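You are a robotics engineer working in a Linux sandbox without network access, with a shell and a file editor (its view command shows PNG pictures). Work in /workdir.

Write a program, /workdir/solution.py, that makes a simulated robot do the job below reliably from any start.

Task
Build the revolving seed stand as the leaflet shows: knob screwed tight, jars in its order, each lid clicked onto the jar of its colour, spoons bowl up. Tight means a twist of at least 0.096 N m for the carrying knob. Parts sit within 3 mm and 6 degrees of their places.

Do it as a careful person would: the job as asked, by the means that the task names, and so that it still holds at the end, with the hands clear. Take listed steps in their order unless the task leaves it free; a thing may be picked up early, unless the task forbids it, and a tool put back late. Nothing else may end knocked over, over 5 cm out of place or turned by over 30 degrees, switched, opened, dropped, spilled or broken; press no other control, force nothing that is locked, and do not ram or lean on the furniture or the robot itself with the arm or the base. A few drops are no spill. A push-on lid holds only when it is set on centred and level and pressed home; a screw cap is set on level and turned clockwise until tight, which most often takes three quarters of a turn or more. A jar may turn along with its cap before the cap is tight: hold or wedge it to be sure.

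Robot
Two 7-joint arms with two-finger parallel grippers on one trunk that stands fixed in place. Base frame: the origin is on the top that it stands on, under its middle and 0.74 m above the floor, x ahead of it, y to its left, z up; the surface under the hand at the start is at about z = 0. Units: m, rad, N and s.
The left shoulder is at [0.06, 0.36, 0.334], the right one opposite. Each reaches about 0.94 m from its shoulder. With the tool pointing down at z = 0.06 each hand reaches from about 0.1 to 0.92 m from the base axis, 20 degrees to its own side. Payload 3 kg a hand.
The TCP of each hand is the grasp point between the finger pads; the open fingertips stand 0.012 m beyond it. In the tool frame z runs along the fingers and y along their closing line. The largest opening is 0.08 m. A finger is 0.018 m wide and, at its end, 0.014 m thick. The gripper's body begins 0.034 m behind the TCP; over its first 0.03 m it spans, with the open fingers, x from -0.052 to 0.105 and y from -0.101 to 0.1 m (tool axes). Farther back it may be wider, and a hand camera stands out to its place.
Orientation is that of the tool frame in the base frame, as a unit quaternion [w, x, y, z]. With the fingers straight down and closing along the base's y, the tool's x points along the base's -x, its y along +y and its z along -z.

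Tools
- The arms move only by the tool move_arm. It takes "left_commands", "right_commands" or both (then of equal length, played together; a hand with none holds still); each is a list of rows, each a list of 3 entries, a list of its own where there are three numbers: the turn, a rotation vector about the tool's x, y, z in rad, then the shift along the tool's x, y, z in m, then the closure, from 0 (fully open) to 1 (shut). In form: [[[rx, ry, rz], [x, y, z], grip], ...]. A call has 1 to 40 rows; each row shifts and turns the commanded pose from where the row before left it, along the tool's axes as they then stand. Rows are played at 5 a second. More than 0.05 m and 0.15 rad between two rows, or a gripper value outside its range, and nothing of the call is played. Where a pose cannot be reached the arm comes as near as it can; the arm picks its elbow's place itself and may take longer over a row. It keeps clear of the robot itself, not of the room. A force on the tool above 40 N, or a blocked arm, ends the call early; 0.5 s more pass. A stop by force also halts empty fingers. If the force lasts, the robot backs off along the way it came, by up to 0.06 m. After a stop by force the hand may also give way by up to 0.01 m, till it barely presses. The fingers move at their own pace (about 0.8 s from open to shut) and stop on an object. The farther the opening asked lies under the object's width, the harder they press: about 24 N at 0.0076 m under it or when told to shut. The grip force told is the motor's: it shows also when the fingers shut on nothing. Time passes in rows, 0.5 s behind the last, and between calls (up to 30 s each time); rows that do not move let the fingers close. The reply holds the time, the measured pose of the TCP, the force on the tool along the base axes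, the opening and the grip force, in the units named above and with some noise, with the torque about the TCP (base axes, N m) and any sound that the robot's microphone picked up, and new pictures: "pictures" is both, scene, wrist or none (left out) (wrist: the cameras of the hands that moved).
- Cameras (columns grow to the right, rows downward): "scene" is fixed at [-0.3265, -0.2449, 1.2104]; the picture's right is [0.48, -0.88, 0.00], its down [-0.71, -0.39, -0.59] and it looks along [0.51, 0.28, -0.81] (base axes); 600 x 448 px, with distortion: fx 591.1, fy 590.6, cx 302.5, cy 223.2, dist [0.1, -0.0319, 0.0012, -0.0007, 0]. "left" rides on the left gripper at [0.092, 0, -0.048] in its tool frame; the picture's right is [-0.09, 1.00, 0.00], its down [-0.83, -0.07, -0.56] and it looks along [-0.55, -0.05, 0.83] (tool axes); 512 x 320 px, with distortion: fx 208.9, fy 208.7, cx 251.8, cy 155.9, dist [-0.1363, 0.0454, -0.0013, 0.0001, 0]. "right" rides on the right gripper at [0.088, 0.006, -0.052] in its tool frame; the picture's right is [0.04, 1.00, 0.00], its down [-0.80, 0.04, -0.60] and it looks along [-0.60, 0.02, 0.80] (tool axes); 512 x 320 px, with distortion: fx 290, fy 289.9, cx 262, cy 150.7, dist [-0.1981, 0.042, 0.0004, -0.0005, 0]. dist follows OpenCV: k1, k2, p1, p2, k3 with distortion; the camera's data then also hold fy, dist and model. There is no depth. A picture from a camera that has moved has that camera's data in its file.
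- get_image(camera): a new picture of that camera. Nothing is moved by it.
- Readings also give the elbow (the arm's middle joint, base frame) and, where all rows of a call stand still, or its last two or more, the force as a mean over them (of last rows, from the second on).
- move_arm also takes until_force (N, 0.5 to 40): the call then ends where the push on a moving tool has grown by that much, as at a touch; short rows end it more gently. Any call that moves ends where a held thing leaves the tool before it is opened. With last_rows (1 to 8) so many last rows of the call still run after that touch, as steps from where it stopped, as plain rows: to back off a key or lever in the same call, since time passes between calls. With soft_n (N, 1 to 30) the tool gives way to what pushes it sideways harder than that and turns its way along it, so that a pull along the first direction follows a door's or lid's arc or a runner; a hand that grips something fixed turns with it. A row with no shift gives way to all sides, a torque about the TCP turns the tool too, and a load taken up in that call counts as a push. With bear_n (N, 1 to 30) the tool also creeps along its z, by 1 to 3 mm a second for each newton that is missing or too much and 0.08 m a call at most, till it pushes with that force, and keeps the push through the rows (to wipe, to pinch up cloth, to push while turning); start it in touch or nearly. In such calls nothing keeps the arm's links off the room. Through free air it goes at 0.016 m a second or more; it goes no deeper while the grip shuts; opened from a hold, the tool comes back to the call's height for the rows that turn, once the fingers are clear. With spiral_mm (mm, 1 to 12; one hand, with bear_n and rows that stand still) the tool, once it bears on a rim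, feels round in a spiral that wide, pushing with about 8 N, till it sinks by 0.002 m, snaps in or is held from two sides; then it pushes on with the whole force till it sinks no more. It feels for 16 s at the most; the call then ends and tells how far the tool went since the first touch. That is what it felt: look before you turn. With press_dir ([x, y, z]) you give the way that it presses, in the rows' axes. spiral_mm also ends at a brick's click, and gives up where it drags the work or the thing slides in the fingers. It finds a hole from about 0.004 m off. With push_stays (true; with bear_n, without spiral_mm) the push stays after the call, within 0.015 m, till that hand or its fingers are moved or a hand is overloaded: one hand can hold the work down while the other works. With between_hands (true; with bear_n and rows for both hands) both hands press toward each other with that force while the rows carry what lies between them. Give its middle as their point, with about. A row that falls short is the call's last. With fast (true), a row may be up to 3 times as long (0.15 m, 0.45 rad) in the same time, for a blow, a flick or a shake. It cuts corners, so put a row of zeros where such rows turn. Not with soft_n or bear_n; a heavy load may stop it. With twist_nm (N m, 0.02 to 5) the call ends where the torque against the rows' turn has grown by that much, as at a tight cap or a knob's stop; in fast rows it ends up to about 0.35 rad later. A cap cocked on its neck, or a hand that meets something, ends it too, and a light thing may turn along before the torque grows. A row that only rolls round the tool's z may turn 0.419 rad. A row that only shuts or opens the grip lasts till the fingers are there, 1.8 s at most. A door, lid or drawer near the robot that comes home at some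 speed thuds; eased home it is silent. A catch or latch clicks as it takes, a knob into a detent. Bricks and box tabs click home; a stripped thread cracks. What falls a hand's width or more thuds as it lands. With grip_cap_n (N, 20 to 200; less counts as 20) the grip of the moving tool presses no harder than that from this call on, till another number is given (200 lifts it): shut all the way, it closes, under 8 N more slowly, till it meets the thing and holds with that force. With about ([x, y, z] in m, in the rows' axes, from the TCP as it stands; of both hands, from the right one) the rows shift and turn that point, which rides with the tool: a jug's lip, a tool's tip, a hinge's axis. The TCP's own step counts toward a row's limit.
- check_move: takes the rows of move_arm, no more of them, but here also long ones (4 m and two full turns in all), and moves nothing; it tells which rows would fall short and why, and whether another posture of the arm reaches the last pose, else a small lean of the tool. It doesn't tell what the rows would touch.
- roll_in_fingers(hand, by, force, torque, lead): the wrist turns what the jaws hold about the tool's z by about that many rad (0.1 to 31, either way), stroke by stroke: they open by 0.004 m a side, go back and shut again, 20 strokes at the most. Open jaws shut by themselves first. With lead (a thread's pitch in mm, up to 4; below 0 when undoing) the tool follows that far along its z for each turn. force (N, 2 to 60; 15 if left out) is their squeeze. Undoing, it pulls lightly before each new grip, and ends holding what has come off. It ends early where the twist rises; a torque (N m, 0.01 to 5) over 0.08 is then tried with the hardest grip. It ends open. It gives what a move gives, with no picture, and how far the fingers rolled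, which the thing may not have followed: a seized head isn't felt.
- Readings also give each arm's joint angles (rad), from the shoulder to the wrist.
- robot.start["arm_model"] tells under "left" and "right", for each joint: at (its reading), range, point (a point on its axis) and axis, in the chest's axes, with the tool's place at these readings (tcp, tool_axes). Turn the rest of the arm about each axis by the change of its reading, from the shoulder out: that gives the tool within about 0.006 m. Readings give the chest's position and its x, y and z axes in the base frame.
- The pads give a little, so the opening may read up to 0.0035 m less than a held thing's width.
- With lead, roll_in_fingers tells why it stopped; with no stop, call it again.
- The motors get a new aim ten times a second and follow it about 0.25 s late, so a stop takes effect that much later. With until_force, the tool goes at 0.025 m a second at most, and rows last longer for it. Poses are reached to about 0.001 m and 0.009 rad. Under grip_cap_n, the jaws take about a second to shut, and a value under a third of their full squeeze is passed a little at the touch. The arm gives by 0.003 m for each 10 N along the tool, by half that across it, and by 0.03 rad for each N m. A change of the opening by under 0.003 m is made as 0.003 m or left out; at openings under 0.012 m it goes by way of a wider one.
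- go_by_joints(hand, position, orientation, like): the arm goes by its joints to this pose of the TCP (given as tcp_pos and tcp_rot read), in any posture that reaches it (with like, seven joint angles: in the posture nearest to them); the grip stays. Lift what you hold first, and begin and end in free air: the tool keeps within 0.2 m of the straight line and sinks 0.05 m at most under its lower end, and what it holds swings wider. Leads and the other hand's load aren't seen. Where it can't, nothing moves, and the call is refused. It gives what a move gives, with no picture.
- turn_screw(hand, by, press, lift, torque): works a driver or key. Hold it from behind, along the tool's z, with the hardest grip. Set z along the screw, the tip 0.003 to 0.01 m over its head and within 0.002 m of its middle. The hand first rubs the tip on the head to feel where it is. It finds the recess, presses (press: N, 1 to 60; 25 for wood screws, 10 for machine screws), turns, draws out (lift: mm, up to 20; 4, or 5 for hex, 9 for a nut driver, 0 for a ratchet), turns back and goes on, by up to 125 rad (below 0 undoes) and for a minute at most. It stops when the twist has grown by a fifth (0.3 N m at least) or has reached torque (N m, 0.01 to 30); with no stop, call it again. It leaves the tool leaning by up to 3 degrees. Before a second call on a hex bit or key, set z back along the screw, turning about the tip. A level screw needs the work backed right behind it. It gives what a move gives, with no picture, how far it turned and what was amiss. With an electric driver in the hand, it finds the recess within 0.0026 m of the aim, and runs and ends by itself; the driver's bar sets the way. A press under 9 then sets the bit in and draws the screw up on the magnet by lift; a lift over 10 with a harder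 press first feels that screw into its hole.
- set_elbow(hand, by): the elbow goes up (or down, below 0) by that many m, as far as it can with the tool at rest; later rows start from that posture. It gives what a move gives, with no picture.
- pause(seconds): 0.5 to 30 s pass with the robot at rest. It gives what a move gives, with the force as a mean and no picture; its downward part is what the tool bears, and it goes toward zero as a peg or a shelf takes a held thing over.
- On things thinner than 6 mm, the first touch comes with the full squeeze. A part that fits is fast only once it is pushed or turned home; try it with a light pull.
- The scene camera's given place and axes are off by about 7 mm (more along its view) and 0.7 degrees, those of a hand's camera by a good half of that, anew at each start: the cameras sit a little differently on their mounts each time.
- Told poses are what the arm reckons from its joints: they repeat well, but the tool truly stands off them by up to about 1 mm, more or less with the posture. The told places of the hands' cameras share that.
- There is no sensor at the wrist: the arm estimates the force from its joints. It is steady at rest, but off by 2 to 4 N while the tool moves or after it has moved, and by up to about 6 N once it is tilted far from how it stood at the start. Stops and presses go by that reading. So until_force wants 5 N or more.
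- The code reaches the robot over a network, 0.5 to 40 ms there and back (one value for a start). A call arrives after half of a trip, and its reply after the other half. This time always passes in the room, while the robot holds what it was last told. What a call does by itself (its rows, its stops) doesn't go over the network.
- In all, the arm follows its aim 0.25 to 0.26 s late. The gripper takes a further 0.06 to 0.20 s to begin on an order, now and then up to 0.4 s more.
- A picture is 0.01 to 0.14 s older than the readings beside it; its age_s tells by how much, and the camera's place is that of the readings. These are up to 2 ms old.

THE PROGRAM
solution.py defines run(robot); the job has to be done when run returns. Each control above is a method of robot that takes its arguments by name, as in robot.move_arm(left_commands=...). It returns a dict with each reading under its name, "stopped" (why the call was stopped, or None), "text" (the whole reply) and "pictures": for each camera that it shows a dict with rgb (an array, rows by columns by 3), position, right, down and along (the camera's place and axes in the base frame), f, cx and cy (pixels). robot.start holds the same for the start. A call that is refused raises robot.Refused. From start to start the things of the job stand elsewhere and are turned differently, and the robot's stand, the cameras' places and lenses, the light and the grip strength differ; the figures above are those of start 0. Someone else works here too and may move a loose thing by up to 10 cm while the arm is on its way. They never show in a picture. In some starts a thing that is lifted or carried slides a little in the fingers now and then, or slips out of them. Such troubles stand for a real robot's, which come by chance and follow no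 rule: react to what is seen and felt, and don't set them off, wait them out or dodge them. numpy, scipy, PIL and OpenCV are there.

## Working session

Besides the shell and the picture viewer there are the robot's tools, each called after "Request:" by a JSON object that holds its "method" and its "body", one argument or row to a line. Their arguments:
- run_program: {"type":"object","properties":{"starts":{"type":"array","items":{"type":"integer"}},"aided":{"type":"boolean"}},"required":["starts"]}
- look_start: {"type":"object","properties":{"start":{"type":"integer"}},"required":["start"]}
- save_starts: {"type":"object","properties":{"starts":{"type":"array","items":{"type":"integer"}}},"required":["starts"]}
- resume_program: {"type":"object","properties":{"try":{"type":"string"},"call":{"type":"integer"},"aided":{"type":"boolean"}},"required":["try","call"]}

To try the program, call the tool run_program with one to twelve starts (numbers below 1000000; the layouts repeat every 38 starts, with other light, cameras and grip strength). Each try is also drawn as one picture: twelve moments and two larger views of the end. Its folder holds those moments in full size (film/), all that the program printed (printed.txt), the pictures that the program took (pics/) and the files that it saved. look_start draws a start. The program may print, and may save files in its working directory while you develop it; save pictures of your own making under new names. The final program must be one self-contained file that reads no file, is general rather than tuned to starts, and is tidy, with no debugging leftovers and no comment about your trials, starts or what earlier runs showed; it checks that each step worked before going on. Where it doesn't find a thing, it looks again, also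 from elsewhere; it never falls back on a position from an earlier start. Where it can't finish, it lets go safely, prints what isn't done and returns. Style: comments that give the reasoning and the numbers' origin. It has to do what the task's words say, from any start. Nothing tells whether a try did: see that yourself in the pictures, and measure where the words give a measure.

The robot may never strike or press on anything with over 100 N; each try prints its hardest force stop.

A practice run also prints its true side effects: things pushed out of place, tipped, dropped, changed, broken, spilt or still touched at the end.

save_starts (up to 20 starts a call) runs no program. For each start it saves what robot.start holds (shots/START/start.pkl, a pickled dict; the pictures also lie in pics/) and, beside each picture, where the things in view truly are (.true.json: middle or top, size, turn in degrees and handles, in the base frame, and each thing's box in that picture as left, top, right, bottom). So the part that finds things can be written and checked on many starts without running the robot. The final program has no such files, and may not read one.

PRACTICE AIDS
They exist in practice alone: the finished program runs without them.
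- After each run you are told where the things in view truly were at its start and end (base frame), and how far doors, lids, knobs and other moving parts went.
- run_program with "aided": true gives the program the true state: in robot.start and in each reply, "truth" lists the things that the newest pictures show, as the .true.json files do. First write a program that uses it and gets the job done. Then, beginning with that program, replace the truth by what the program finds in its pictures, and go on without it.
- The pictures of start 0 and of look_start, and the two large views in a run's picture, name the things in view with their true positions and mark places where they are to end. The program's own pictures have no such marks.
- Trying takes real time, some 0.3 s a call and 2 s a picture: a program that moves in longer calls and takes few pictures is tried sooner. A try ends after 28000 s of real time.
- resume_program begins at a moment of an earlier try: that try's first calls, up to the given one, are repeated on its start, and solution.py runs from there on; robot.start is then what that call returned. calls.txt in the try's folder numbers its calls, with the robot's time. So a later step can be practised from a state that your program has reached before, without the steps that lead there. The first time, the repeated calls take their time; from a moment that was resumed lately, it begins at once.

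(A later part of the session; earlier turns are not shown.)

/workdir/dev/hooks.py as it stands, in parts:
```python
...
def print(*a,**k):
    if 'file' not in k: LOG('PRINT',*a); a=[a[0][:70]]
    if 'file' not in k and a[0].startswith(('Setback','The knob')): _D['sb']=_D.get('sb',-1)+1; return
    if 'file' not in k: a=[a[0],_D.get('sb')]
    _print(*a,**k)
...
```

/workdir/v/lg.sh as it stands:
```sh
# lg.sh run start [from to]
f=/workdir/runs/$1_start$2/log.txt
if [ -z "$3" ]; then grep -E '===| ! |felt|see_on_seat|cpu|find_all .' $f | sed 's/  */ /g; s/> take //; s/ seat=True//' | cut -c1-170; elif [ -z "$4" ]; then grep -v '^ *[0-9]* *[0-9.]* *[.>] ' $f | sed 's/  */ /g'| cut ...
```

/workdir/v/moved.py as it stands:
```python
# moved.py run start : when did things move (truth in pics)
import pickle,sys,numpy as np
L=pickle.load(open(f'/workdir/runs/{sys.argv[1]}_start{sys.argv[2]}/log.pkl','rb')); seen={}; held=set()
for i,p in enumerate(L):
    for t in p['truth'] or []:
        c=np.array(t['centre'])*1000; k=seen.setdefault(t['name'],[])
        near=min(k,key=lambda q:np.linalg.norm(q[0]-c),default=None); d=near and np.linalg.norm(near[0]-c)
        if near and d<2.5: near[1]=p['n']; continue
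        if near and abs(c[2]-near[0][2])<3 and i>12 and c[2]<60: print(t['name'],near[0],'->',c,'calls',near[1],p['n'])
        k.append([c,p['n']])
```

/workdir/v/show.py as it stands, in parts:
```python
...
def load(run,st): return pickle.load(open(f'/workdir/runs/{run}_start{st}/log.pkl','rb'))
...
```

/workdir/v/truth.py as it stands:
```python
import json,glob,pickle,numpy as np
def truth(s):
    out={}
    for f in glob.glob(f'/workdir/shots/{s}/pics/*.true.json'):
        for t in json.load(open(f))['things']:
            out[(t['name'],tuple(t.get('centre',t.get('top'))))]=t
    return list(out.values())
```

```bash
cd /workdir && export OMP_NUM_THREADS=1; python3 v/moved.py 036 13 | head -20; python3 v/show.py 036 13 34 35 36 37 38 39 40 41; cat v/show.py
```

```text
iron stand foot [136.  71.  39.] -> [183.  25.  39.] calls 88 116
iron stand foot [183.  25.  39.] -> [177.   6.  39.] calls 242 246
thrust bearing [182.  25.  15.] -> [176.   6.  15.] calls 242 246
iron stand foot [177.   6.  39.] -> [161.   7.  39.] calls 246 293
thrust bearing [176.   6.  15.] -> [161.   7.  15.] calls 246 293
# show.py run start i j k ... -> /tmp/s.png with believed outlines
exec(open('/workdir/v/off.py').read())
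def load(run,st): return pickle.load(open(f'/workdir/runs/{run}_start{st}/log.pkl','rb'))
def state(L,i,j=None):
    j=min(i+2,len(L)-1) if j is None else j
    R=Room(); R.shoulders=SH; p=L[j]
    for t in R.parts+[R.leaflet,R.wall,R.block]: t.place,t.axes=p['things'][t.name]
    R.built=[t for t in R.parts if t.name in p['built']]; R.clockwise=True
    return R
def view(L,i,j=None):
    p=L[i]; q=p if j is None else L[j]; a=FA(p['hand'],q['table']); a.mount=q['mount']; return views_of([p],{p['hand']:a})[0]
if __name__=='__main__' and len(sys.argv)>3 and sys.argv[0].endswith('show.py'):
    L=load(*sys.argv[1:3]); ims=[]
    for s in sys.argv[3:]:
        i=int(s.split(':')[0]); R=state(L,i,int(s.split(':')[1]) if ':' in s else i)
        im=draw(view(L,i),R.solids(),2,R.screens).copy(); cv2.putText(im,s,(10,30),0,1,(0,255,0),2); ims.append(im)
    cv2.imwrite('/tmp/s.png',mont(ims,2 if len(ims)<5 else 3,.85 if len(ims)<5 else .6))
```

View /tmp/s.png

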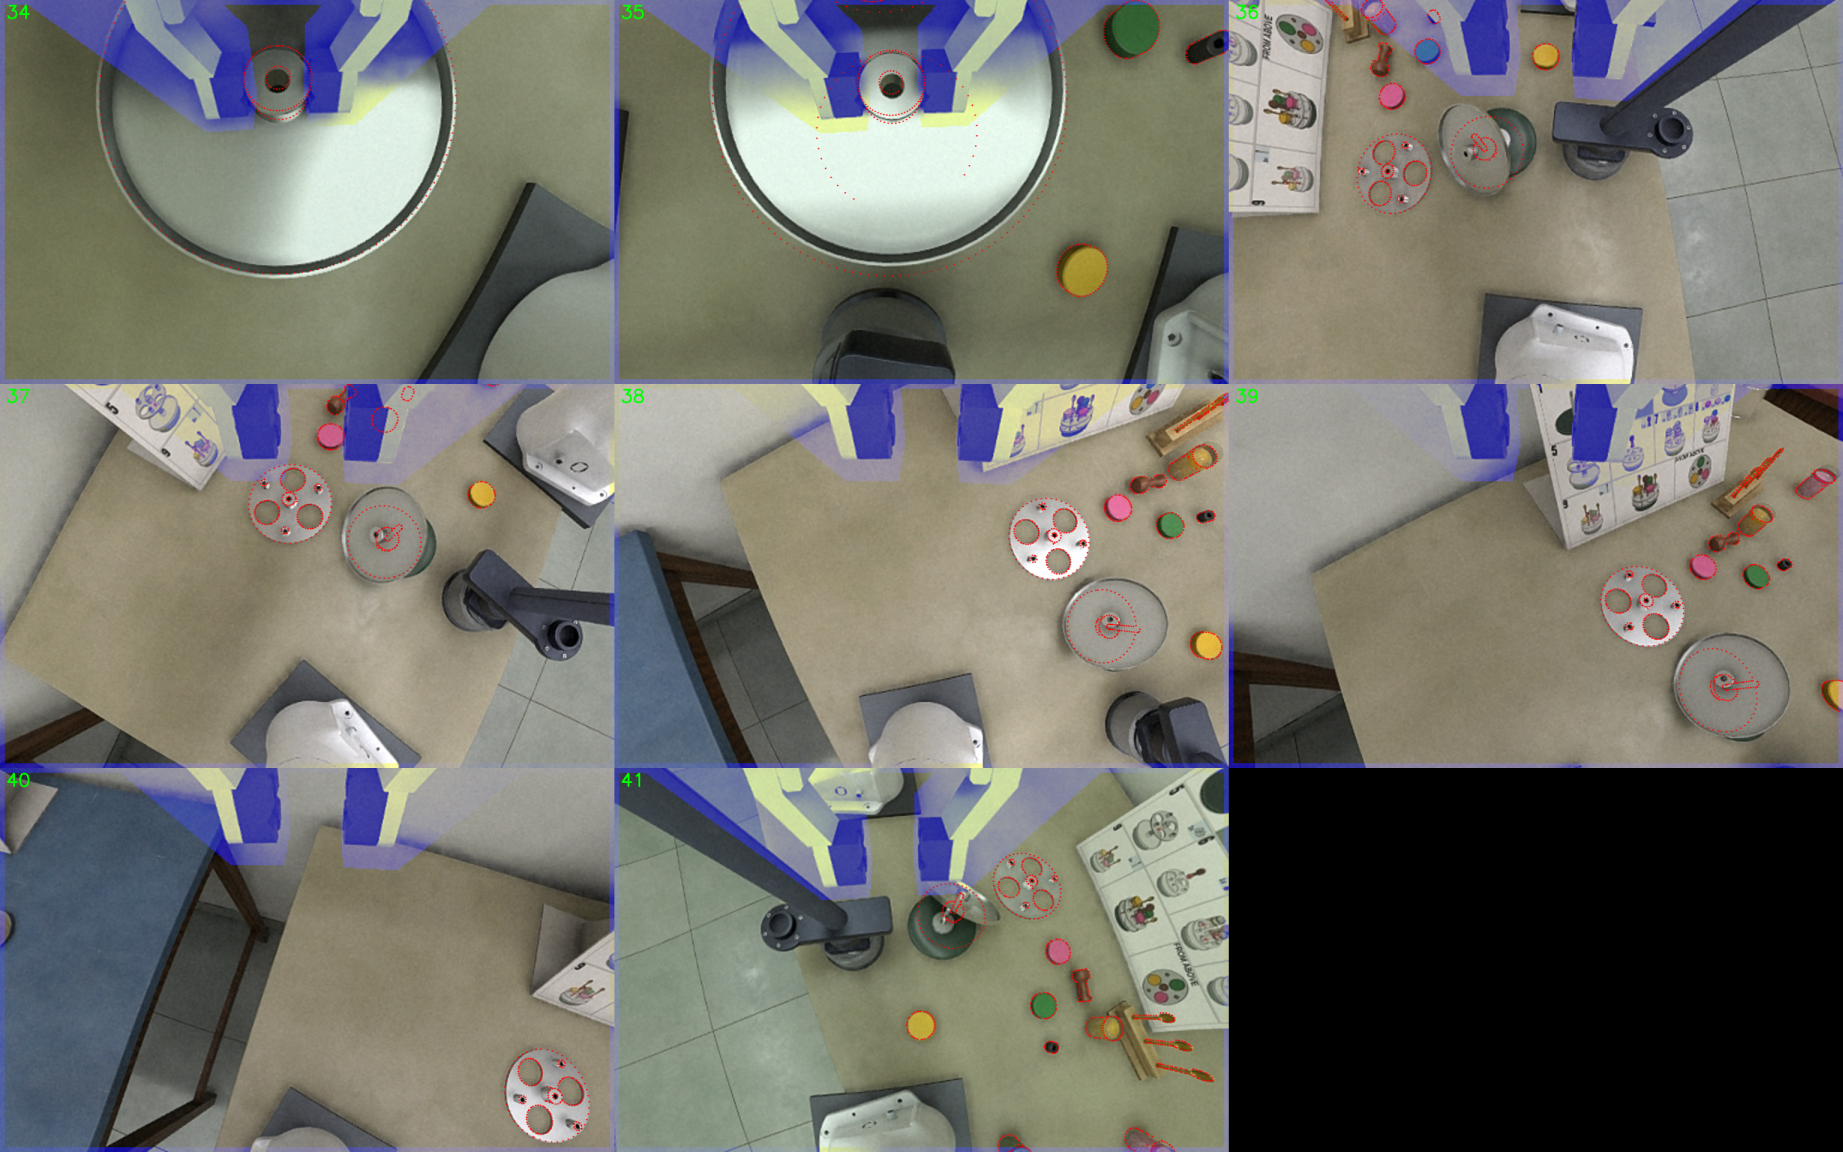

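```bash
cd /workdir && export OMP_NUM_THREADS=1; python3 - <<'E'
import pickle
L=pickle.load(open('runs/036_start35/log.pkl','rb'))
for i in (31,34,35,36):
    print(i,L[i]['n'],[(t['name'],t['centre'],t.get('tilt')) for t in L[i]['truth'] if any(k in t['name'] for k in('foot','dish','pink seed'))])
E
python3 v/show.py 036 35 34 35 36 37; grep -n "^21[2-8]" runs/036_start35/calls.txt | cut -c1-300; ls runs/036_start35/
```

```text
31 195 [('iron stand foot', [0.33, -0.024, 0.046], 0), ('turning dish', [0.467, 0.144, 0.009], 0), ('pink seed jar', [0.468, -0.007, 0.031], 0)]
34 210 [('iron stand foot', [0.33, -0.024, 0.046], 0), ('turning dish', [0.466, 0.144, 0.043], 0), ('pink seed jar', [0.468, -0.007, 0.031], 0)]
35 214 [('iron stand foot', [0.285, -0.039, 0.074], 42), ('turning dish', [0.331, -0.025, 0.114], 2), ('pink seed jar', [0.459, -0.028, 0.031], 0)]
36 236 [('iron stand foot', [0.319, -0.038, 0.046], 0), ('turning dish', [0.387, -0.008, 0.023], 12), ('pink seed jar', [0.477, -0.028, 0.031], 0)]
212:212 228.2 s move_arm
213:213 228.9 s move_arm
214:214 228.9 s get_image
215:215 230.0 s move_arm
216:216 230.7 s move_arm
217:217 232.5 s move_arm
218:218 241.4 s move_arm
calls.txt
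film
film.png
log.pkl
log.txt
pics
printed.txt
solution.py
```

View /tmp/s.png

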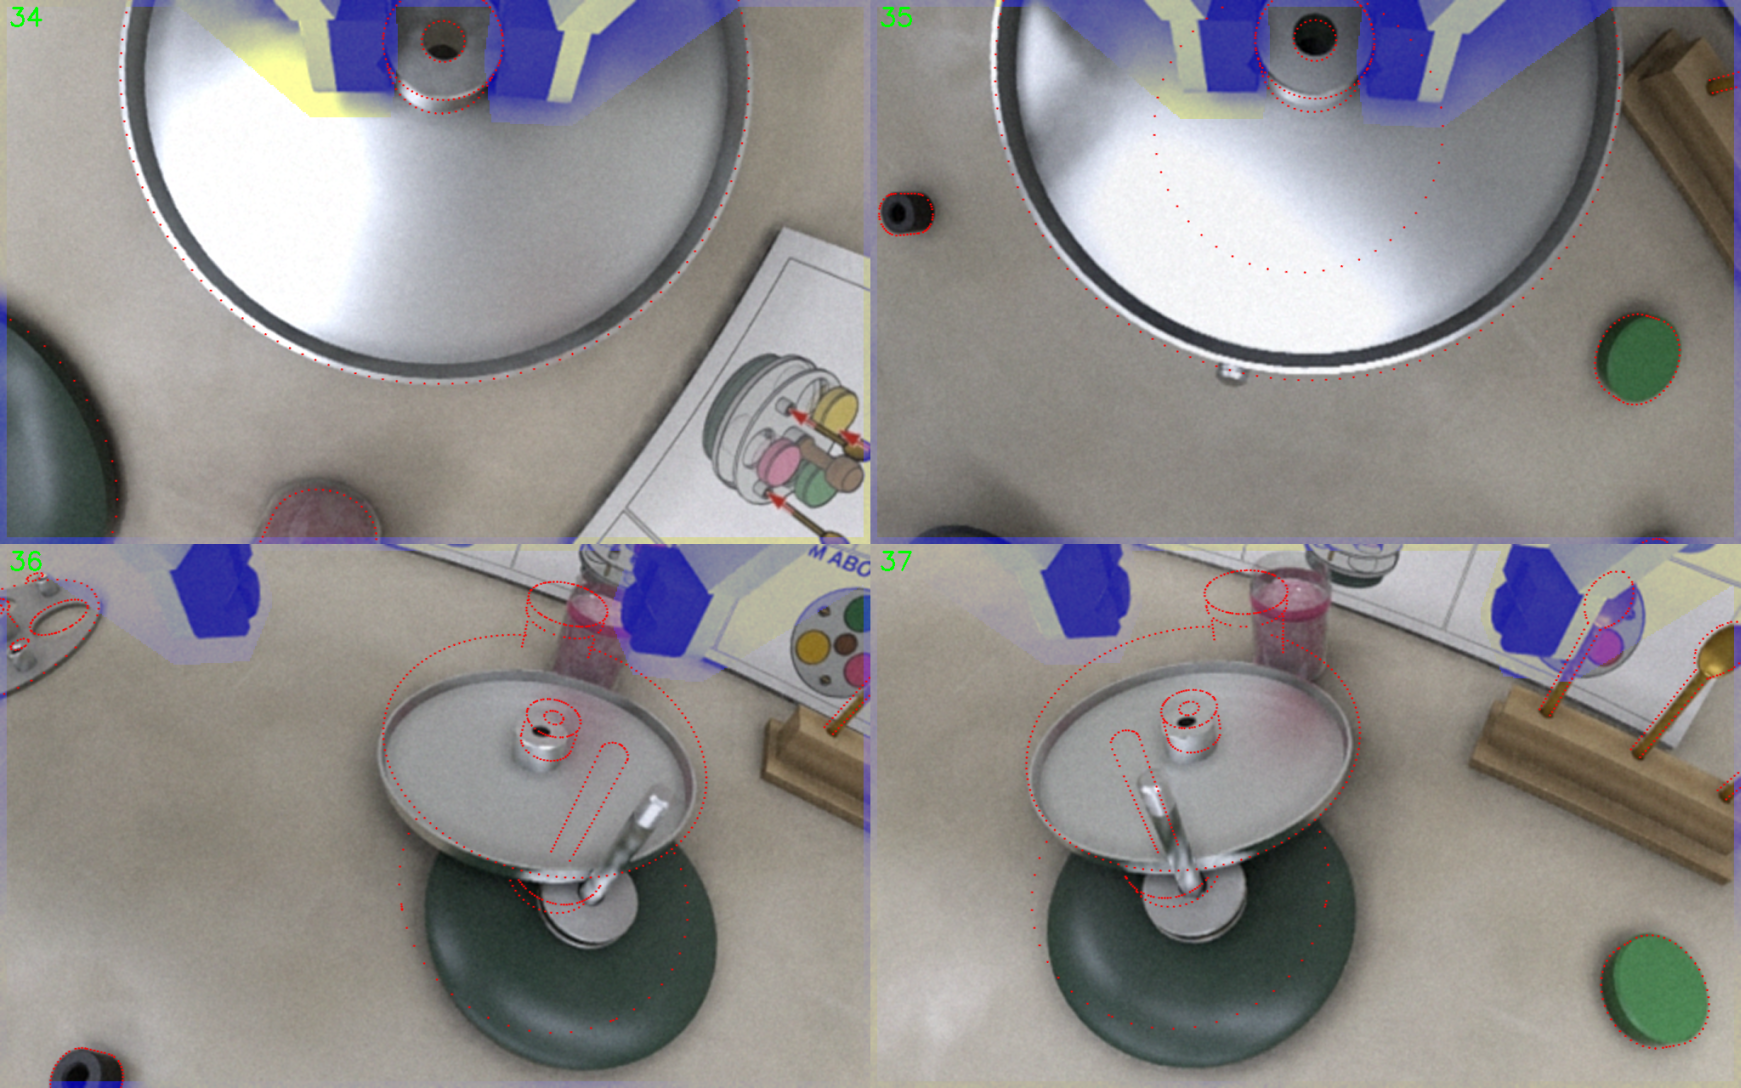

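```bash
cd /workdir && for s in 32 3; do echo "#### $s"; sh v/lg.sh 036 $s | grep -E ' ! |===|cpu' | grep -v go_by | cut -c1-150 | sed 's/ score.*//' | uniq -f2 | head -42; done;  for s in 22 37; do echo "#### $s"; sh v/lg.sh 036 $s | grep -E ' ! ' | grep -v go_by | cut -c1-150; done
```

```text
#### 32
 144 98.6 === bearing left [ 66.8 -89.7 16.5 -0.8 0.7] -> [364.1 84.2 32.8 -2.4 0.7]
 229 192.4 === dish left [295.2 424.6 20. -0.8 0.7] -> [364.7 84.3 46.4 -0. 0.7]
 303 263.5 === sleeve left [214.2 149.9 15.9 -1.6 0.4] -> [366.1 84.4 60.4 0.3 0.4]
 370 325.5 === plate left [475.3 209.7 17.1 0.8 0. ] -> [366.4 84.2 76.6 0.5 0. ]
1066 530.1 === knob right [108.5 68.7 15.2 1.5 0. ] -> [183. 18. 15.2 -0.5 0. ] seat=False
1136 581.7 === knob left [179. 13.6 16.3 -3.6 0.8] -> [381. 333. 47.2 -3.9 -0.7] seat=False
1180 645.6 === knob left [377.5 336.8 48. 0.8 0. ] -> [366.3 83.4 127.8 0.8 0. ]
1373 950.2 === green jar left [468.9 44.1 56.9 0.3 0. ] -> [406.3 66.7 86.3 -0.3 0. ]
1429 1013.0 === pink jar left [281.7 185. 57. -0.3 0.4] -> [332. 58.4 86.3 -2.5 0.4]
1514 1085.7 === yellow jar left [ 258.2 -286.9 57. 0.8 0.4] -> [361.8 126.2 86.3 1.5 0.4]
1575 1155.1 === green lid left [ 335.1 -166.9 13.5 0.3 0. ] -> [405.2 67.4 96.5 -0.3 0. ]
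1644 1213.1 === pink lid left [179.5 190.7 16.4 -0.8 0.7] -> [331.7 58.7 99.5 -2.5 0.7]
1779 1282.4 ! advance no hand can go on with the yellow lid
2074 1429.5 ! see_tumbled the left arm finds no clear way
2522 1832.7 === yellow lid left [357.6 125.2 97. 1.5 0.4] -> [360.3 125.9 98.9 1.5 0.4]
2533 1845.6 ! take the fingers missed the yellow lid
2587 1894.2 ! see_tumbled the left arm finds no clear way
2689 1985.6 < cpu 511
#### 3
 74 98.3 === sleeve left [448.3 252.9 15. -0.3 0. ] -> [ 369. -102. 15. -0.3 0. ] seat=False
 89 114.6 ! set_down the sleeve slipped out of the fingers
 200 206.1 === bearing right [194.2 287.4 16.4 -0.8 0.7] -> [346.8 221.8 32.8 -0.8 0.7]
 284 299.9 === dish left [156.5 511.5 20. 0.3 0.7] -> [346. 223. 46.4 0. 0.7]
 350 352.6 === sleeve right [ 369.1 -103.9 15. -0.3 0. ] -> [346.9 222.6 59.5 0.3 0. ]
 424 410.7 === plate left [360.8 411.1 19.4 0.5 0.4] -> [345.2 223. 79. -0.3 0.4]
 487 456.3 === knob right [491.3 134.7 16.5 3. 0.6] -> [ 366. -102. 16.5 -1.6 0.6] seat=False
 580 522.7 === knob left [ 362.8 -102.8 16.2 -1.5 -0.4] -> [ 366. -102. 47.2 -2.6 1.1] seat=False
 638 589.6 === knob right [ 369.1 -101.7 48. -0.8 0. ] -> [347.1 222.6 127.8 2.4 0. ]
 857 891.5 === green jar right [206.9 80.4 57. -0.8 0.4] -> [363.3 183.9 86.3 -1. 0.4]
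 932 967.1 === pink jar right [307.1 -11.3 57. -0.5 0. ] -> [302.9 227.8 86.3 2.9 0. ]
 946 985.3 ! advance the pink jar slipped out of the fingers
1060 1058.1 === pink jar right [378.6 -98.6 21.1 1.3 -0.4] -> [348. -18. 50. 2.1 1.1] seat=False
1127 1114.3 === pink jar right [348.9 -18.7 57. -0.5 0. ] -> [303.8 226.8 86.3 2.9 0. ]
1207 1181.1 === yellow jar left [104.8 -44.7 57. 0.3 0.4] -> [371.4 258.2 86.3 0.8 0.4]
1335 1242.2 === green lid left [ 67.9 233.6 20.8 -1.3 1. ] -> [333. -6. 20.8 0.8 1. ] seat=False
1392 1291.6 === green lid left [329.3 -6. 15.9 0.8 0.4] -> [363.3 184.5 98.9 -1.2 0.4]
1482 1348.8 === pink lid right [ 296. -187.9 15.9 1. 0.4] -> [304. 227.2 98.9 3.2 0.4]
1564 1414.2 === yellow lid left [214.8 -54.7 15.9 0.8 0.4] -> [371.1 257.4 98.9 0.8 0.4]
1578 1434.3 ! advance the yellow lid slipped out of the fingers
1650 1502.5 === yellow lid left [207.4 -54.9 15.9 0.8 0.4] -> [372.3 257. 98.9 0.8 0.4]
1750 1564.1 === spoon 1 right [483.3 -68. 79.4 1.6 0. ] -> [323.6 271.8 100.8 2. 0. ]
1823 1632.2 === spoon 2 left [494.4 -20.6 79.5 -1.6 0. ] -> [399.8 217.8 100.8 -0.1 0. ]
1839 1652.8 ! approach the spoon 2 slipped out of the fingers
1926 1749.4 === spoon 2 left [501.2 34.2 79.4 -1. 0. ] -> [402.6 216.5 100.8 -3.2 0. ]
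2040 1898.8 ! advance no hand can go on with the spoon 3
2109 2003.7 > drag === DRAG spoon 3 left [470.7 189.5 20.8 0.3 0.4] -> [470.7 99.5 20.8 0.3 0.4]
2134 2052.8 > drag === DRAG spoon 3 left [426.2 283.9 61.1 0.8 0.7] -> [460.7 200.8 61.1 0.8 0.7]
2138 2065.3 ! drag the fingers didn't meet the spoon 3
2188 2141.1 > drag === DRAG spoon 3 left [431.8 308.9 36. 0.5 0.4] -> [368.1 372.6 36. 0.5 0.4]
2192 2153.6 ! drag the fingers didn't meet the spoon 3
2228 2207.2 > drag === DRAG spoon 3 left [456.5 104.6 49.3 0. 0.4] -> [392.8 41. 49.3 0. 0.4]
2232 2221.8 ! drag the fingers didn't meet the spoon 3
2268 2274.7 > drag === DRAG spoon 3 left [456.3 105. 49.4 -0. 0.4] -> [392.6 41.4 49.4 -0. 0.4]
2272 2288.6 ! drag the fingers didn't meet the spoon 3
2308 2342.0 > drag === DRAG spoon 3 left [456.2 104.6 49.3 0. 0.4] -> [392.5 40.9 49.3 0. 0.4]
2312 2355.8 ! drag the fingers didn't meet the spoon 3
2348 2409.1 > drag === DRAG spoon 3 left [456.1 106. 49.2 0. 0.4] -> [392.4 42.4 49.2 0. 0.4]
2352 2422.9 ! drag the fingers didn't meet the spoon 3
2388 2475.2 > drag === DRAG spoon 3 left [456.6 104.9 49.4 0. 0.4] -> [393. 41.3 49.4 0. 0.4]
2392 2489.0 ! drag the fingers didn't meet the spoon 3
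2428 2540.6 > drag === DRAG spoon 3 left [456. 104.9 49.4 -0. 0.4] -> [392.4 41.2 49.4 -0. 0.4]
#### 22
1110 1063.2 ! take the left arm finds no clear way score 0.61 yellow jar[371.7 -92.2 30.6]t0.5 err[ 0.4 -0.2 1.4]T0
#### 37
 998 996.8 ! take the fingers missed the green lid score 0.35 green lid[ 379.8 -209.9 -0. ]t0.0 err[68.8 20.1 0.4]T0
```

```bash
cd /workdir && cat dev/p2_room.py
```

```text
class Room:
    """What stands where."""

    def __init__(self):
        self.shoulders = []
        self.foot, self.bearing, self.dish, self.sleeve, self.plate, self.knob = self.column = [
            Thing("foot", FOOT), Thing("bearing", BEARING), Thing("dish", DISH),
            Thing("sleeve", SLEEVE), Thing("plate", PLATE), Thing("knob", KNOB, axes=turn([0, np.pi / 2, 0]))]
        self.jars = [Thing(name + " jar", JARS[name]) for name in COLOURS]
        self.lids = [Thing(name + " lid", LIDS[name]) for name in COLOURS]
        self.spoons = [Thing(f"spoon {number}", SPOON) for number in (1, 2, 3)]
        self.parts = self.column + self.jars + self.lids + self.spoons  # in the leaflet's order
        self.leaflet, self.wall = Thing("leaflet", LEAFLET), Thing("wall", WALL)
        self.block = Thing("spoon block", BLOCK)
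        self.spread = np.zeros(len(AROUND))  # how far out parts have lain, in each direction
        self.built = []
        self.clockwise = None  # whether green, pink and yellow follow each other so, from above

    @property
    def next_part(self):
        return next((part for part in self.parts if part not in self.built), None)

    def solids(self, skip=()):
        return [part for part in self.parts if part.place is not None and part not in skip]

    @property
    def screens(self):
        """All that may hide an outline."""
        return self.solids() + [self.block] * (self.block.place is not None)

    def gap(self, points, skip=(), wary=True, allowance=0):
        """The distance from each point to the nearest thing, the table apart.

        Wary: more than a hand's reach beyond where the parts lie, other people's things may stand.
        The allowance is added for the robot's own parts, which it also keeps clear of by itself.
        """
        x, y, z = np.moveaxis(points, -1, 0)

        def outside(*excesses):
            return np.sqrt(sum(np.maximum(excess, 0) ** 2 for excess in excesses))

        # The camera mast's foot, bracket and post, and the arms' bases.
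        gaps = [outside(np.hypot(x, y) - 50, z - 70), outside(x - 68, abs(y) - 25, z - 135),
                outside(np.hypot(x + 0.23 * (z - 100), y) - 18)]
        gaps += [outside(np.hypot(x - x.clip(shoulder[0] - back, shoulder[0]), y - shoulder[1]) - radius, z - top)
                 for shoulder in self.shoulders for radius, top, back in ((86, 60, 75), (76, 150, 75), (76, 400, 0))]
        gaps = [np.min(gaps, axis=0) + allowance]
        if wary:
            gaps.append(outside(125 - (points @ AROUND.T - self.spread).max(-1), z - 125))
        if self.wall.place is not None:
            gaps.append(outside(-self.wall.local(points)[..., 0]))
        if self.leaflet.place is not None:
            ahead, left, _ = np.moveaxis(self.leaflet.local(points), -1, 0)
            gaps.append(outside(0.5 * (z - 44) - 0.866 * ahead - 5, abs(left - 125) - 218, z - 270))
        if self.block.place is not None:
            along, across, _ = np.moveaxis(abs(self.block.local(points)), -1, 0)
            gaps += [outside(along - 77, across - 27, z - 7), outside(along - 72, across - 15, z - 32)]
        for thing in self.solids(skip):
            ahead, left, up = np.moveaxis(thing.local(points), -1, 0)
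            under = 0 if thing.upright else -up  # the hand comes from above, so never under a thing
            gaps += [outside(np.hypot(ahead, left) - radius, up - top, under) for radius, top in thing.shape.bulk]
        return np.min(gaps, axis=0)

    # -- the stand ----------------------------------------------------------------------------

    def spoke(self, part):
        """The direction from the spindle to the place of a jar, lid or spoon."""
        slot = (self.parts.index(part) - len(self.column)) % 3
        return self.plate.yaw + (-1 if self.clockwise else 1) * THIRDS[slot] + np.pi * (part in self.spoons)

    def seat(self, part):
        """Where a part's origin is to end."""
        if part in self.column:
            place = self.foot.along(SPINDLE_TOP)
        elif part in self.lids:
            place = self.jars[self.lids.index(part)].along(58)
        else:
            ring = HOLE_RING if part in self.jars else SOCKET_RING
            place = self.plate.place + ring * heading(self.spoke(part))
        return at_height(place, part.handling.home)

    def is_started(self, part):
        """Whether it is on the spindle, in its hole or on its jar, if perhaps not all the way."""
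        return (part is self.next_part and part.place is not None and apart(part.place, self.seat(part)) < 6
                and 10 < part.place[2] < part.handling.entry - 1.5)

    def is_home(self, part):
        """The task allows 3 mm; pictures from above tell a height to about 1 mm."""
        return (part.place[2] < part.handling.home + 3.5 and part.tilt < np.radians(7)
                and (part in self.column or apart(part.middle, self.seat(part)) < 3.5))

    def see_on_seat(self, part, views):
        """Seek a part anywhere between its seat's mouth and home; True if it is there."""
        handling = part.handling
        trial = replace(part, place=self.seat(part), axes=turn(part.yaw * UP))
        heights = np.outer(np.arange(-2, handling.entry - handling.home + 2, 1.5), UP)
        others = [thing for thing in self.screens if thing is not part]
        search([trial], views, level_grid((0, 0), 4.5, 1.5)[:, :, None] + heights,
               either_way(part.shape.period / 2, 0.07), others)
        fit([[trial]], views, ON_ITS_WAY, others)
        # Round steel parts are much alike, and so are a hole's rim and a jar's band, but for their colour.
        if (search([trial], views, others=others) < SEEN + 0.1 * (part in self.column)
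                or trial.place[2] < handling.home - 4
                or part in self.jars + self.lids and colour_match(trial, views) < 0.1):
            return False
        part.become(trial)
        return True

    def see_stand(self, views, reach=12):
        """Bring the stand up to date as a whole, then its plate and jars, which have play."""
        stand = [part for part in self.parts if part in self.built or self.is_started(part)]
        for part in stand[1:len(self.column)]:
            part.place = at_height(self.seat(part), part.place[2])
        search(stand, views, level_grid((0, 0), reach, 2), others=self.screens)
        if self.plate in stand:
            search(stand, views, turns=either_way(THIRDS[1] / 2, 0.035), others=self.screens)
            # After a third of a turn the outline is the same; the jars' colours tell which third it is.
            third = max(map(turn, np.outer(THIRDS, UP)), key=lambda rotation: sum(
                colour_match(replace(part).move(0, rotation, self.foot.place), views)
                for part in stand if part in self.jars + self.lids) + 0.05 * np.trace(rotation))
            for part in stand:
                part.move(0, third, self.foot.place)
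        fit([stand], views, ON_STAND, self.screens)
        if self.plate in stand:
            fit([[self.plate]], views, IN_SEAT, self.screens, reaches=(2, 1.5))
        jars = [[jar] + [lid] * (lid in self.built) for jar, lid in zip(self.jars, self.lids) if jar in self.built]
        if jars:
            fit(jars, views, IN_SEAT, self.screens, reaches=(3, 2, 1.5))
        for spoon in set(self.spoons) & set(self.built):
            spoon.place, spoon.axes = self.seat(spoon), turn(spoon.yaw * UP)
        return search(stand, views, others=self.screens)

    # -- finding ------------------------------------------------------------------------------

    def find_stand(self, views):
        """The stand, where it was or else within reach of a push; and whether the next part is on it."""
        part, before = self.next_part, [replace(thing) for thing in self.built]
        if part is not None and not self.see_on_seat(part, views):
            part.place = None
        if self.see_stand(views) < SEEN + 0.1 and self.see_stand(views, reach=110) < SEEN:
            for thing, was in zip(self.built, before):
                thing.become(was)
            if self.built != [self.foot]:
                raise Setback("the stand wasn't found")
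            self.built.clear()

    def find_leaflet(self, views):
        """The leaflet, by its three lids side by side; their order; and the wall behind it."""
        chart = np.prod([blurred(colour_map(views, colour, 44), 16) for colour in PRINTED], axis=0)
        tries = [replace(self.leaflet, place=place) for place in peaks(chart, 3, 50)]
        scores = [search([leaflet], views, level_grid((0, 0), 24, 4), either_way(0.9, 0.02)) for leaflet in tries]
        if max(scores, default=0) < SEEN:
            raise Setback("the leaflet wasn't found")
        self.leaflet = leaflet = tries[np.argmax(scores)]
        fit([[leaflet]], views, ON_TABLE)
        # The lids are drawn 21.5 mm from the middle; each colour's direction is its weighted mean.
        ring = leaflet.place + (21.5 * AROUND[:, :2] @ SHEET + 44 * UP) @ leaflet.axes.T
        green, pink, yellow = (
            unit(sum(sample(view.likeness(colour, 0.5), view.project(ring))[:, 0] for view in views) @ AROUND)
            for colour in PRINTED)
        self.clockwise = np.cross(pink - green, yellow - green)[2] < 0
        # The leaflet's prop ends 170 mm behind it. Without a clear edge, the wall is taken to be there.
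        self.wall.become(replace(leaflet, place=leaflet.place + leaflet.axes @ [170, 125, 0]))
        wall, away = replace(self.wall), leaflet.axes[:, 0]
        if search([wall], views, np.outer(np.arange(-20, 200, 3), away), either_way(0.35, 0.007)) > 0.2:
            self.wall = wall

    def sightings(self, thing, views, tilt, lift, along):
        """Where a thing may rest in this way, with scores: by colour, then by outline at the likeliest places."""
        shape, lying = thing.shape, 0 < tilt < np.pi
        z, radius = lift + along * np.cos(tilt), shape.patch[1]
        chart = colour_map(views, shape.colour, z, shape.leeway)
        if lying or shape in (KNOB, SPOON):
            chart = blurred(chart, radius / 2) - blurred(chart, 1.2 * radius)
        else:
            chart = blurred(chart, radius / 2) * ring_map(views, z, radius)
        level = z if shape is SPOON else 0  # at which nothing else can be where it is
        chart *= self.gap(TABLE + level * UP, [thing], wary=False) > 0.6 * radius
        turns = either_way(np.pi / 2 if lying else shape.period / 2, min(8 / max(radius, along * lying), 0.3))
        others = [other for other in self.screens if other is not thing]
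        for place, yaw in itertools.product(peaks(chart, 4, radius + 10, 0.02), (0, np.pi)[:1 + lying]):
            near = [view for view in views if sample(view.clear, view.project(place[None] + z * UP)) > 0]
            if not near:
                continue
            axes = turn(yaw * UP) @ turn([0, tilt, 0])
            trial = replace(thing, place=at_height(place - along * axes[:, 2], lift), axes=axes)
            search([trial], near, level_grid((0, 0), 12, 2), turns, pivot=place)
            fit([[trial]], near, freedom_of(trial), reaches=(3, 2))
            agreement = search([trial], near, others=others)
            free = self.gap(at_height(trial.along(along), level), [thing], wary=False) > 0
            right_face = lying or thing not in self.lids or looks_hollow(trial, near) != trial.upright
            if agreement > SEEN and free and right_face and (match := colour_match(trial, near)) > 0.1:
                yield agreement * np.sqrt(match), trial

    def find(self, thing, views):
        """Seek a loose thing all over the table; on its other faces too, if it has tumbled or doesn't show."""
        found = []
        for rest in thing.rests:
            found += self.sightings(thing, views, *rest)
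            if found and not thing.tumbled:
                break
            thing.tumbled = True
        thing.place = None
        if found:
            thing.become(max(found, key=lambda sighting: sighting[0])[1])

    def find_all(self, views, arms=()):
        """Find every loose part. The plain ones come first: they rule out places for the others,
        and with arms they serve to set those arms' cameras right for the fine ones."""
        def find_each(things):
            for thing in things:
                if thing.place is None:
                    self.find(thing, views)

        for part in self.parts:
            if part not in self.built and not self.is_started(part):
                part.place = None
        find_each([*self.lids, *self.jars, self.foot])
        if arms:
            fit([[thing] for thing in self.solids(self.built[1:]) + [self.leaflet]], views, ON_TABLE, self.screens,
                arms, reaches=(8, 6, 4, 3, 2))
        find_each([self.plate, self.dish, *self.spoons])
        standing = [spoon.place for spoon in self.solids(self.built) if spoon in self.spoons and spoon.upright]
        if len(standing) == 3:
            a, b = max(itertools.combinations(standing, 2), key=lambda pair: apart(*pair))
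            self.block.place = at_height((a + b) / 2, 0)
            self.block.axes = turn(np.arctan2(*(b - a)[1::-1]) * UP)
        find_each([self.knob, self.sleeve, self.bearing])
        self.spread = np.max([self.spread] + [AROUND @ part.middle for part in self.solids()], axis=0)
```

```bash
cd /workdir && export OMP_NUM_THREADS=1; sh v/lg.sh 036 32 1705 1779 | grep check | sed 's/^ *[0-9]* [0-9.]* check //; s/row [0-9, ]*(/(/' | cut -c1-170 | sed 's/short by [0-9.]* m and [0-9.]* rad//; s/row [0-9]*://' | sort | uniq -c | sort -rn | head; cat v/t_plan.py | head -40; grep -n "pic" runs/036_start32/log.txt | awk '$2>1700 && $2<1830' | head -8
```

```text
     17 left hand would fall short: ( the arm would meet the other arm; ; another posture 
     10 left hand would fall short: ( the arm would meet the other arm; ; another posture of the arm reach
      9 left hand would fall short: ( the arm would meet the other arm; ; another posture of the arm re
      8 left hand would fall short: ( the arm would meet the other arm; ; another posture of the arm reaches t
      7 left hand would fall short: ( the arm would meet the other arm; ; another posture of the arm reaches the last pose)
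      7 left hand would fall short: ( the arm would meet the other arm; ; another posture o
      5 left hand would fall short: ( the arm would meet the other arm; ; another posture of the arm r
      3 left hand would fall short: ( the arm would meet the other arm; ; another posture of the arm reaches th
      3 left hand would fall short: ( the arm would meet the other arm; ; another posture of the arm reache
      2 left hand would fall short: ( the arm would meet the other arm; ; another post
exec(open('/workdir/v/off.py').read().replace("'p3_arm')","'p3_arm','p4_plan')"))
from truth import truth
class RB:
    def check_move(s,**k): return {'text':'ok'}
def setup(s):
    rb=RB(); rb.start=pickle.load(open(f'/workdir/shots/{s}/start.pkl','rb')); room=Room(); arms=[Arm(rb,h,room) for h in('left','right')]; room.clockwise=True; sp=iter(room.spoons); N={t.name:t for t in room.parts}
    for t in truth(s):
        n=tname(t['name']); c=np.r_[t['centre'][:2],0]*1000; R=turn(np.radians(t['yaw'])*UP)
        if n=='spoon': th=next(sp); th.place=c+8*UP; th.axes=R@turn(np.pi/2*UP)
        elif n=='leaflet': R=R@turn(np.pi/2*UP); room.leaflet.place=c+R@[-75,-125,0]; room.leaflet.axes=room.wall.axes=R; room.wall.place=c+R@[105,0,0]
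        elif n=='knob': room.knob.axes=turn(np.random.rand()*6.28*UP)@turn([0,np.radians(86),0]); room.knob.place=at_height(c-29*room.knob.axes[:,2],11.9)
        elif n in N: N[n].place=c; N[n].axes=R
    P=[t.place for t in room.spoons if t.place is not None]
    if len(P)==3: a,b=max(itertools.combinations(P,2),key=lambda p:apart(*p)); room.block.place=at_height((a+b)/2,0); room.block.axes=turn(np.arctan2(*(b-a)[1::-1])*UP)
    room.spread=np.max([AROUND@p.middle for p in room.solids()],0).clip(0)
    return room,arms
if __name__=='__main__':
  np.random.seed(0)
  for s in range(int(sys.argv[1]),38,2):
    room,arms=setup(s); o=[]; t0=time.time()
    if room.foot.place is None: print(s,'no foot'); continue
    room.built=[room.foot]; P=Planner(room,arms)
    def do(w):
        w.part.move(w.drop[:3]-w.pick[:3],tool_axes(w.drop)@tool_axes(w.pick).T,w.pick[:3]); w.arm.calibrated=True
        o.append(f'{w.arm.side[0]}{round(w.pick[4]/.36)}' if w.to_seat else f'({w.part.name[-4:].strip()}{"~" if w.part.lying else ""} {w.arm.side[0]}{w.pick[4]:.1f})')
    for _ in range(3):
        if not P.site_is_good():
            w=next(P.ways(room.foot,False),None); do(w) if w else o.append('FOOT!')
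    for p in room.parts[5:]:
        for _ in range(3):
            if p.place is not None and P.is_in_the_way(p):
                w=next(P.ways(p,False),None)
                if w is None: o.append('STUCK:'+p.name); break
                do(w)
    o.append('|')
    for p in room.parts[1:]:
        for _ in range(5):
            w=p.place is not None and next(P.ways(p),None)
            if not w: o.append('?' if p.place is None else p.name.upper()); p.place=room.seat(p); p.axes=np.eye(3); break
            do(w)
1597:2383 1704.9  . pic 202
1599:2386 1706.8  . pic 203
1601:2389 1708.7  . pic 204
1603:2392 1709.8  . pic 205
1605:2395 1711.9  . pic 206
1608:2400 1717.9  . pic 207
1610:2403 1719.7  . pic 208
1612:2406 1721.4  . pic 209
```

```bash
cd /workdir && export OMP_NUM_THREADS=1; sh v/lg.sh 036 3 2040 2140 | grep -v -E "check|sight" | cut -c1-190 | awk '$1>2085 || /!|</'
```

```text
2040 1898.8 ! advance no hand can go on with the spoon 3 score 0.49 spoon 2[399. 222.2 31.5]t0.6 err[-0.4 1.6 2.4]T3
2072 1926.0 < see_on_seat False 0.02 spoon 3[318. 179.5 56.9]t0.8 err[-80.3 -41.5 27.2]T3
2072 1926.0 < see_stand 0.57 foot[346.7 222.5 2.1]t0.3 err[ 0.5 -0.6 1.9]T0 plate yaw -62.2 t0.2 [-0.15 -0.07 58.07]
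2072 1926.0 < find_all 
2074 1951.1 ! advance no hand can go on with the spoon 3 score 0.46 spoon 3[473.5 277.7 3.2]t89.9 err[ 0.7 -4.3 0.6]T90
2086 1962.5 . pic 231
2088 1965.6 . l 9 [306.6 493.4 379.4] F [-0. 2. -1.] M -0.09 w 19.9 0.1 
2089 1965.6 . pic 232
2091 1967.2 . l 5 [255.5 560.6 379.3] F [-1. -0. -2.] M -0.18 w 19.9 0.0 
2093 1971.3 . r 18 [120.2 -87.5 378.7] F [ 1. 0. -1.] M 0.07 w 19.5 0.0 
2094 1971.3 . pic 233
2096 1973.3 . r 6 [ 265. -170.5 379.3] F [ 0. 1. -0.] M 0.07 w 19.5 0.0 
2097 1973.3 . pic 234
2099 1975.0 . r 5 [ 338.1 -332.9 378.7] F [-1. -0. -1.] M 0.07 w 19.5 0.0 
2100 1975.0 . pic 235
2102 1976.8 . r 6 [ 305.6 -225.9 379. ] F [ 1. 0. -1.] M 0.0 w 19.5 0.0 
2103 1976.8 . pic 236
2105 1979.2 . r 9 [ 305.4 -494.7 378.6] F [ 0. 0. -1.] M 0.03 w 19.5 0.0 
2106 1979.2 . pic 237
2106 1979.2 < see_on_seat False -0.0 spoon 3[317.6 176.1 59.7]t1.3 err[-80.6 -44.1 30. ]T3
2106 1979.2 < see_stand 0.59 foot[346.8 222.4 1.9]t0.3 err[ 0.6 -0.7 1.7]T0 plate yaw -61.8 t0.3 [-0.11 -0.1 58.01]
2106 1979.2 < find_all 
2108 2003.7 . r 5 [ 254.9 -561. 378.5] F [ 1. 0. -0.] M 0.08 w 19.5 0.1 
2109 2003.7 > drag === DRAG spoon 3 left [470.7 189.5 20.8 0.3 0.4] -> [470.7 99.5 20.8 0.3 0.4]
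2111 2010.8 . l 27 [470.8 189.3 79.5] F [-1. 1. 0.] M -0.22 w 0.0 29.5 
2112 2013.6 . l 11 {uf7} [470.9 189.8 28.3] F [-1. 1. 1.] M -0.26 w 0.0 29.1 
2113 2016.1 . l 17 {uf7} [471.2 189.9 20.1] F [-2. 2. 3.] M -0.14 w 0.0 29.2 stopped in row 10 (left hand): touch
2114 2021.2 . l 23 {'bear_n': 7} [472. 99.7 19.8] F [-2. 3. 7.] M -0.08 w 0.0 29.4 
2115 2022.8 . l 5 [470.4 99.4 76.9] F [ 0. -1. -1.] M -0.19 w 0.0 28.9 
2117 2028.1 . l 23 [254.7 559.6 378.8] F [ 0. -2. -1.] M -0.12 w 0.0 29.9 
2118 2028.8 . l 1 [255. 559.6 378.9] F [ 0. -1. -1.] M -0.12 w 0.0 29.6 
2119 2035.8 ! go_by_joints left [-2.67 1.47 2.39 2.62 -0.78 1.85 0.91] clock: 2035.8
2125 2042.2 . l 25 [458.2 188.3 120. ] F [-0. -0. 2.] M -0.01 w 80.0 0.0 
2126 2042.2 . pic 238
2128 2043.6 . l 4 [484.3 91.1 119.7] F [-1. 1. -1.] M -0.26 w 80.0 0.0 
2129 2043.6 . pic 239
2131 2044.8 . l 3 [471.8 139.8 120.2] F [-0. -1. -1.] M -0.04 w 80.0 0.1 
2131 2044.8 < see_tumbled spoon 3[436.8 309.1 2. ]t34.6 err[ 26.2 61.6 -36.1]T3
2133 2052.8 . l 21 [254.5 560.6 380.1] F [-0. -1. -2.] M -0.3 w 80.0 0.1 
2134 2052.8 > drag === DRAG spoon 3 left [426.2 283.9 61.1 0.8 0.7] -> [460.7 200.8 61.1 0.8 0.7]
2136 2058.7 . l 21 [426.4 284.1 120.7] F [-0. 1. 2.] M -0.01 w 0.0 26.4 
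2137 2061.4 . l 11 {uf7} [426.1 284.4 69.2] F [-0. 1. 1.] M -0.19 w 0.0 26.8 
2138 2065.3 . l 17 {uf7} [426.5 284.5 49.2] F [ 0. -2. 1.] M -0.25 w 0.0 25.9 
2138 2065.3 ! drag the fingers didn't meet the spoon 3 score 0.05 spoon 3[484.3 194.8 8. ]t0.3 err[13. 52.9 56.9]T90
2138 2065.3 PRINT Setback: the fingers didn't meet the spoon 3.
2139 2067.6 . l 9 [425.8 284.8 180. ] F [ 0. -2. -2.] M -0.1 w 0.0 26.1 
```

```bash
cd /workdir && export OMP_NUM_THREADS=1; sh v/lg.sh 036 3 2131 2228 | grep -E "sight|pic 2(5[0-9]|6[0-9])|see_tumbled" | cut -c1-190 | tail -32; python3 v/show.py 036 3 238:240 239:240 
```

```text
2131 2044.8 < sight spoon 3 1.6 [(0.29, [441.0, 318.0])]
2131 2044.8 < sight spoon 3 1.9 [(0.29, [432.0, 314.0])]
2131 2044.8 < sight spoon 3 0.9 [(0.21, [431.0, 275.0])]
2131 2044.8 < sight spoon 3 0.6 [(0.32, [425.0, 283.0])]
2131 2044.8 < sight spoon 3 0 [(0.17, [407.0, 256.0])]
2131 2044.8 < see_tumbled spoon 3[436.8 309.1 2. ]t34.6 err[ 26.2 61.6 -36.1]T3
2171 2093.3 < sight spoon 3 0.9 [(0.12, [458.0, 150.0])]
2171 2093.3 < sight spoon 3 1.2 [(0.13, [460.0, 134.0]), (0.19, [465.0, 150.0])]
2171 2093.3 < sight spoon 3 1.6 [(0.32, [471.0, 139.0]), (0.38, [473.0, 140.0]), (0.15, [473.0, 139.0])]
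2171 2093.3 < sight spoon 3 1.9 [(0.29, [465.0, 141.0]), (0.24, [467.0, 139.0]), (0.13, [465.0, 137.0])]
2180 2130.6 . pic 250
2183 2131.9 . pic 251
2185 2133.1 < sight spoon 3 1.6 [(0.45, [439.0, 320.0]), (0.32, [469.0, 142.0]), (0.36, [473.0, 142.0])]
2185 2133.1 < sight spoon 3 1.2 [(0.31, [428.0, 292.0])]
2185 2133.1 < sight spoon 3 1.9 [(0.47, [436.0, 312.0]), (0.26, [437.0, 316.0])]
2185 2133.1 < sight spoon 3 0.9 [(0.21, [487.0, 333.0])]
2185 2133.1 < sight spoon 3 0.6 [(0.4, [424.0, 284.0]), (0.21, [476.0, 316.0])]
2185 2133.1 < sight spoon 3 0 [(0.29, [408.0, 240.0])]
2185 2133.1 < see_tumbled spoon 3[418.1 267.4 36. ]t110.3 err[ 36.7 90.9 -61.8]T3
2196 2160.7 . pic 252
2199 2162.5 . pic 253
2202 2164.4 . pic 254
2205 2166.6 . pic 255
2208 2169.9 . pic 256
2213 2175.2 . pic 257
2216 2177.1 . pic 258
2219 2179.1 . pic 259
2222 2181.2 . pic 260
2225 2183.8 . pic 261
```

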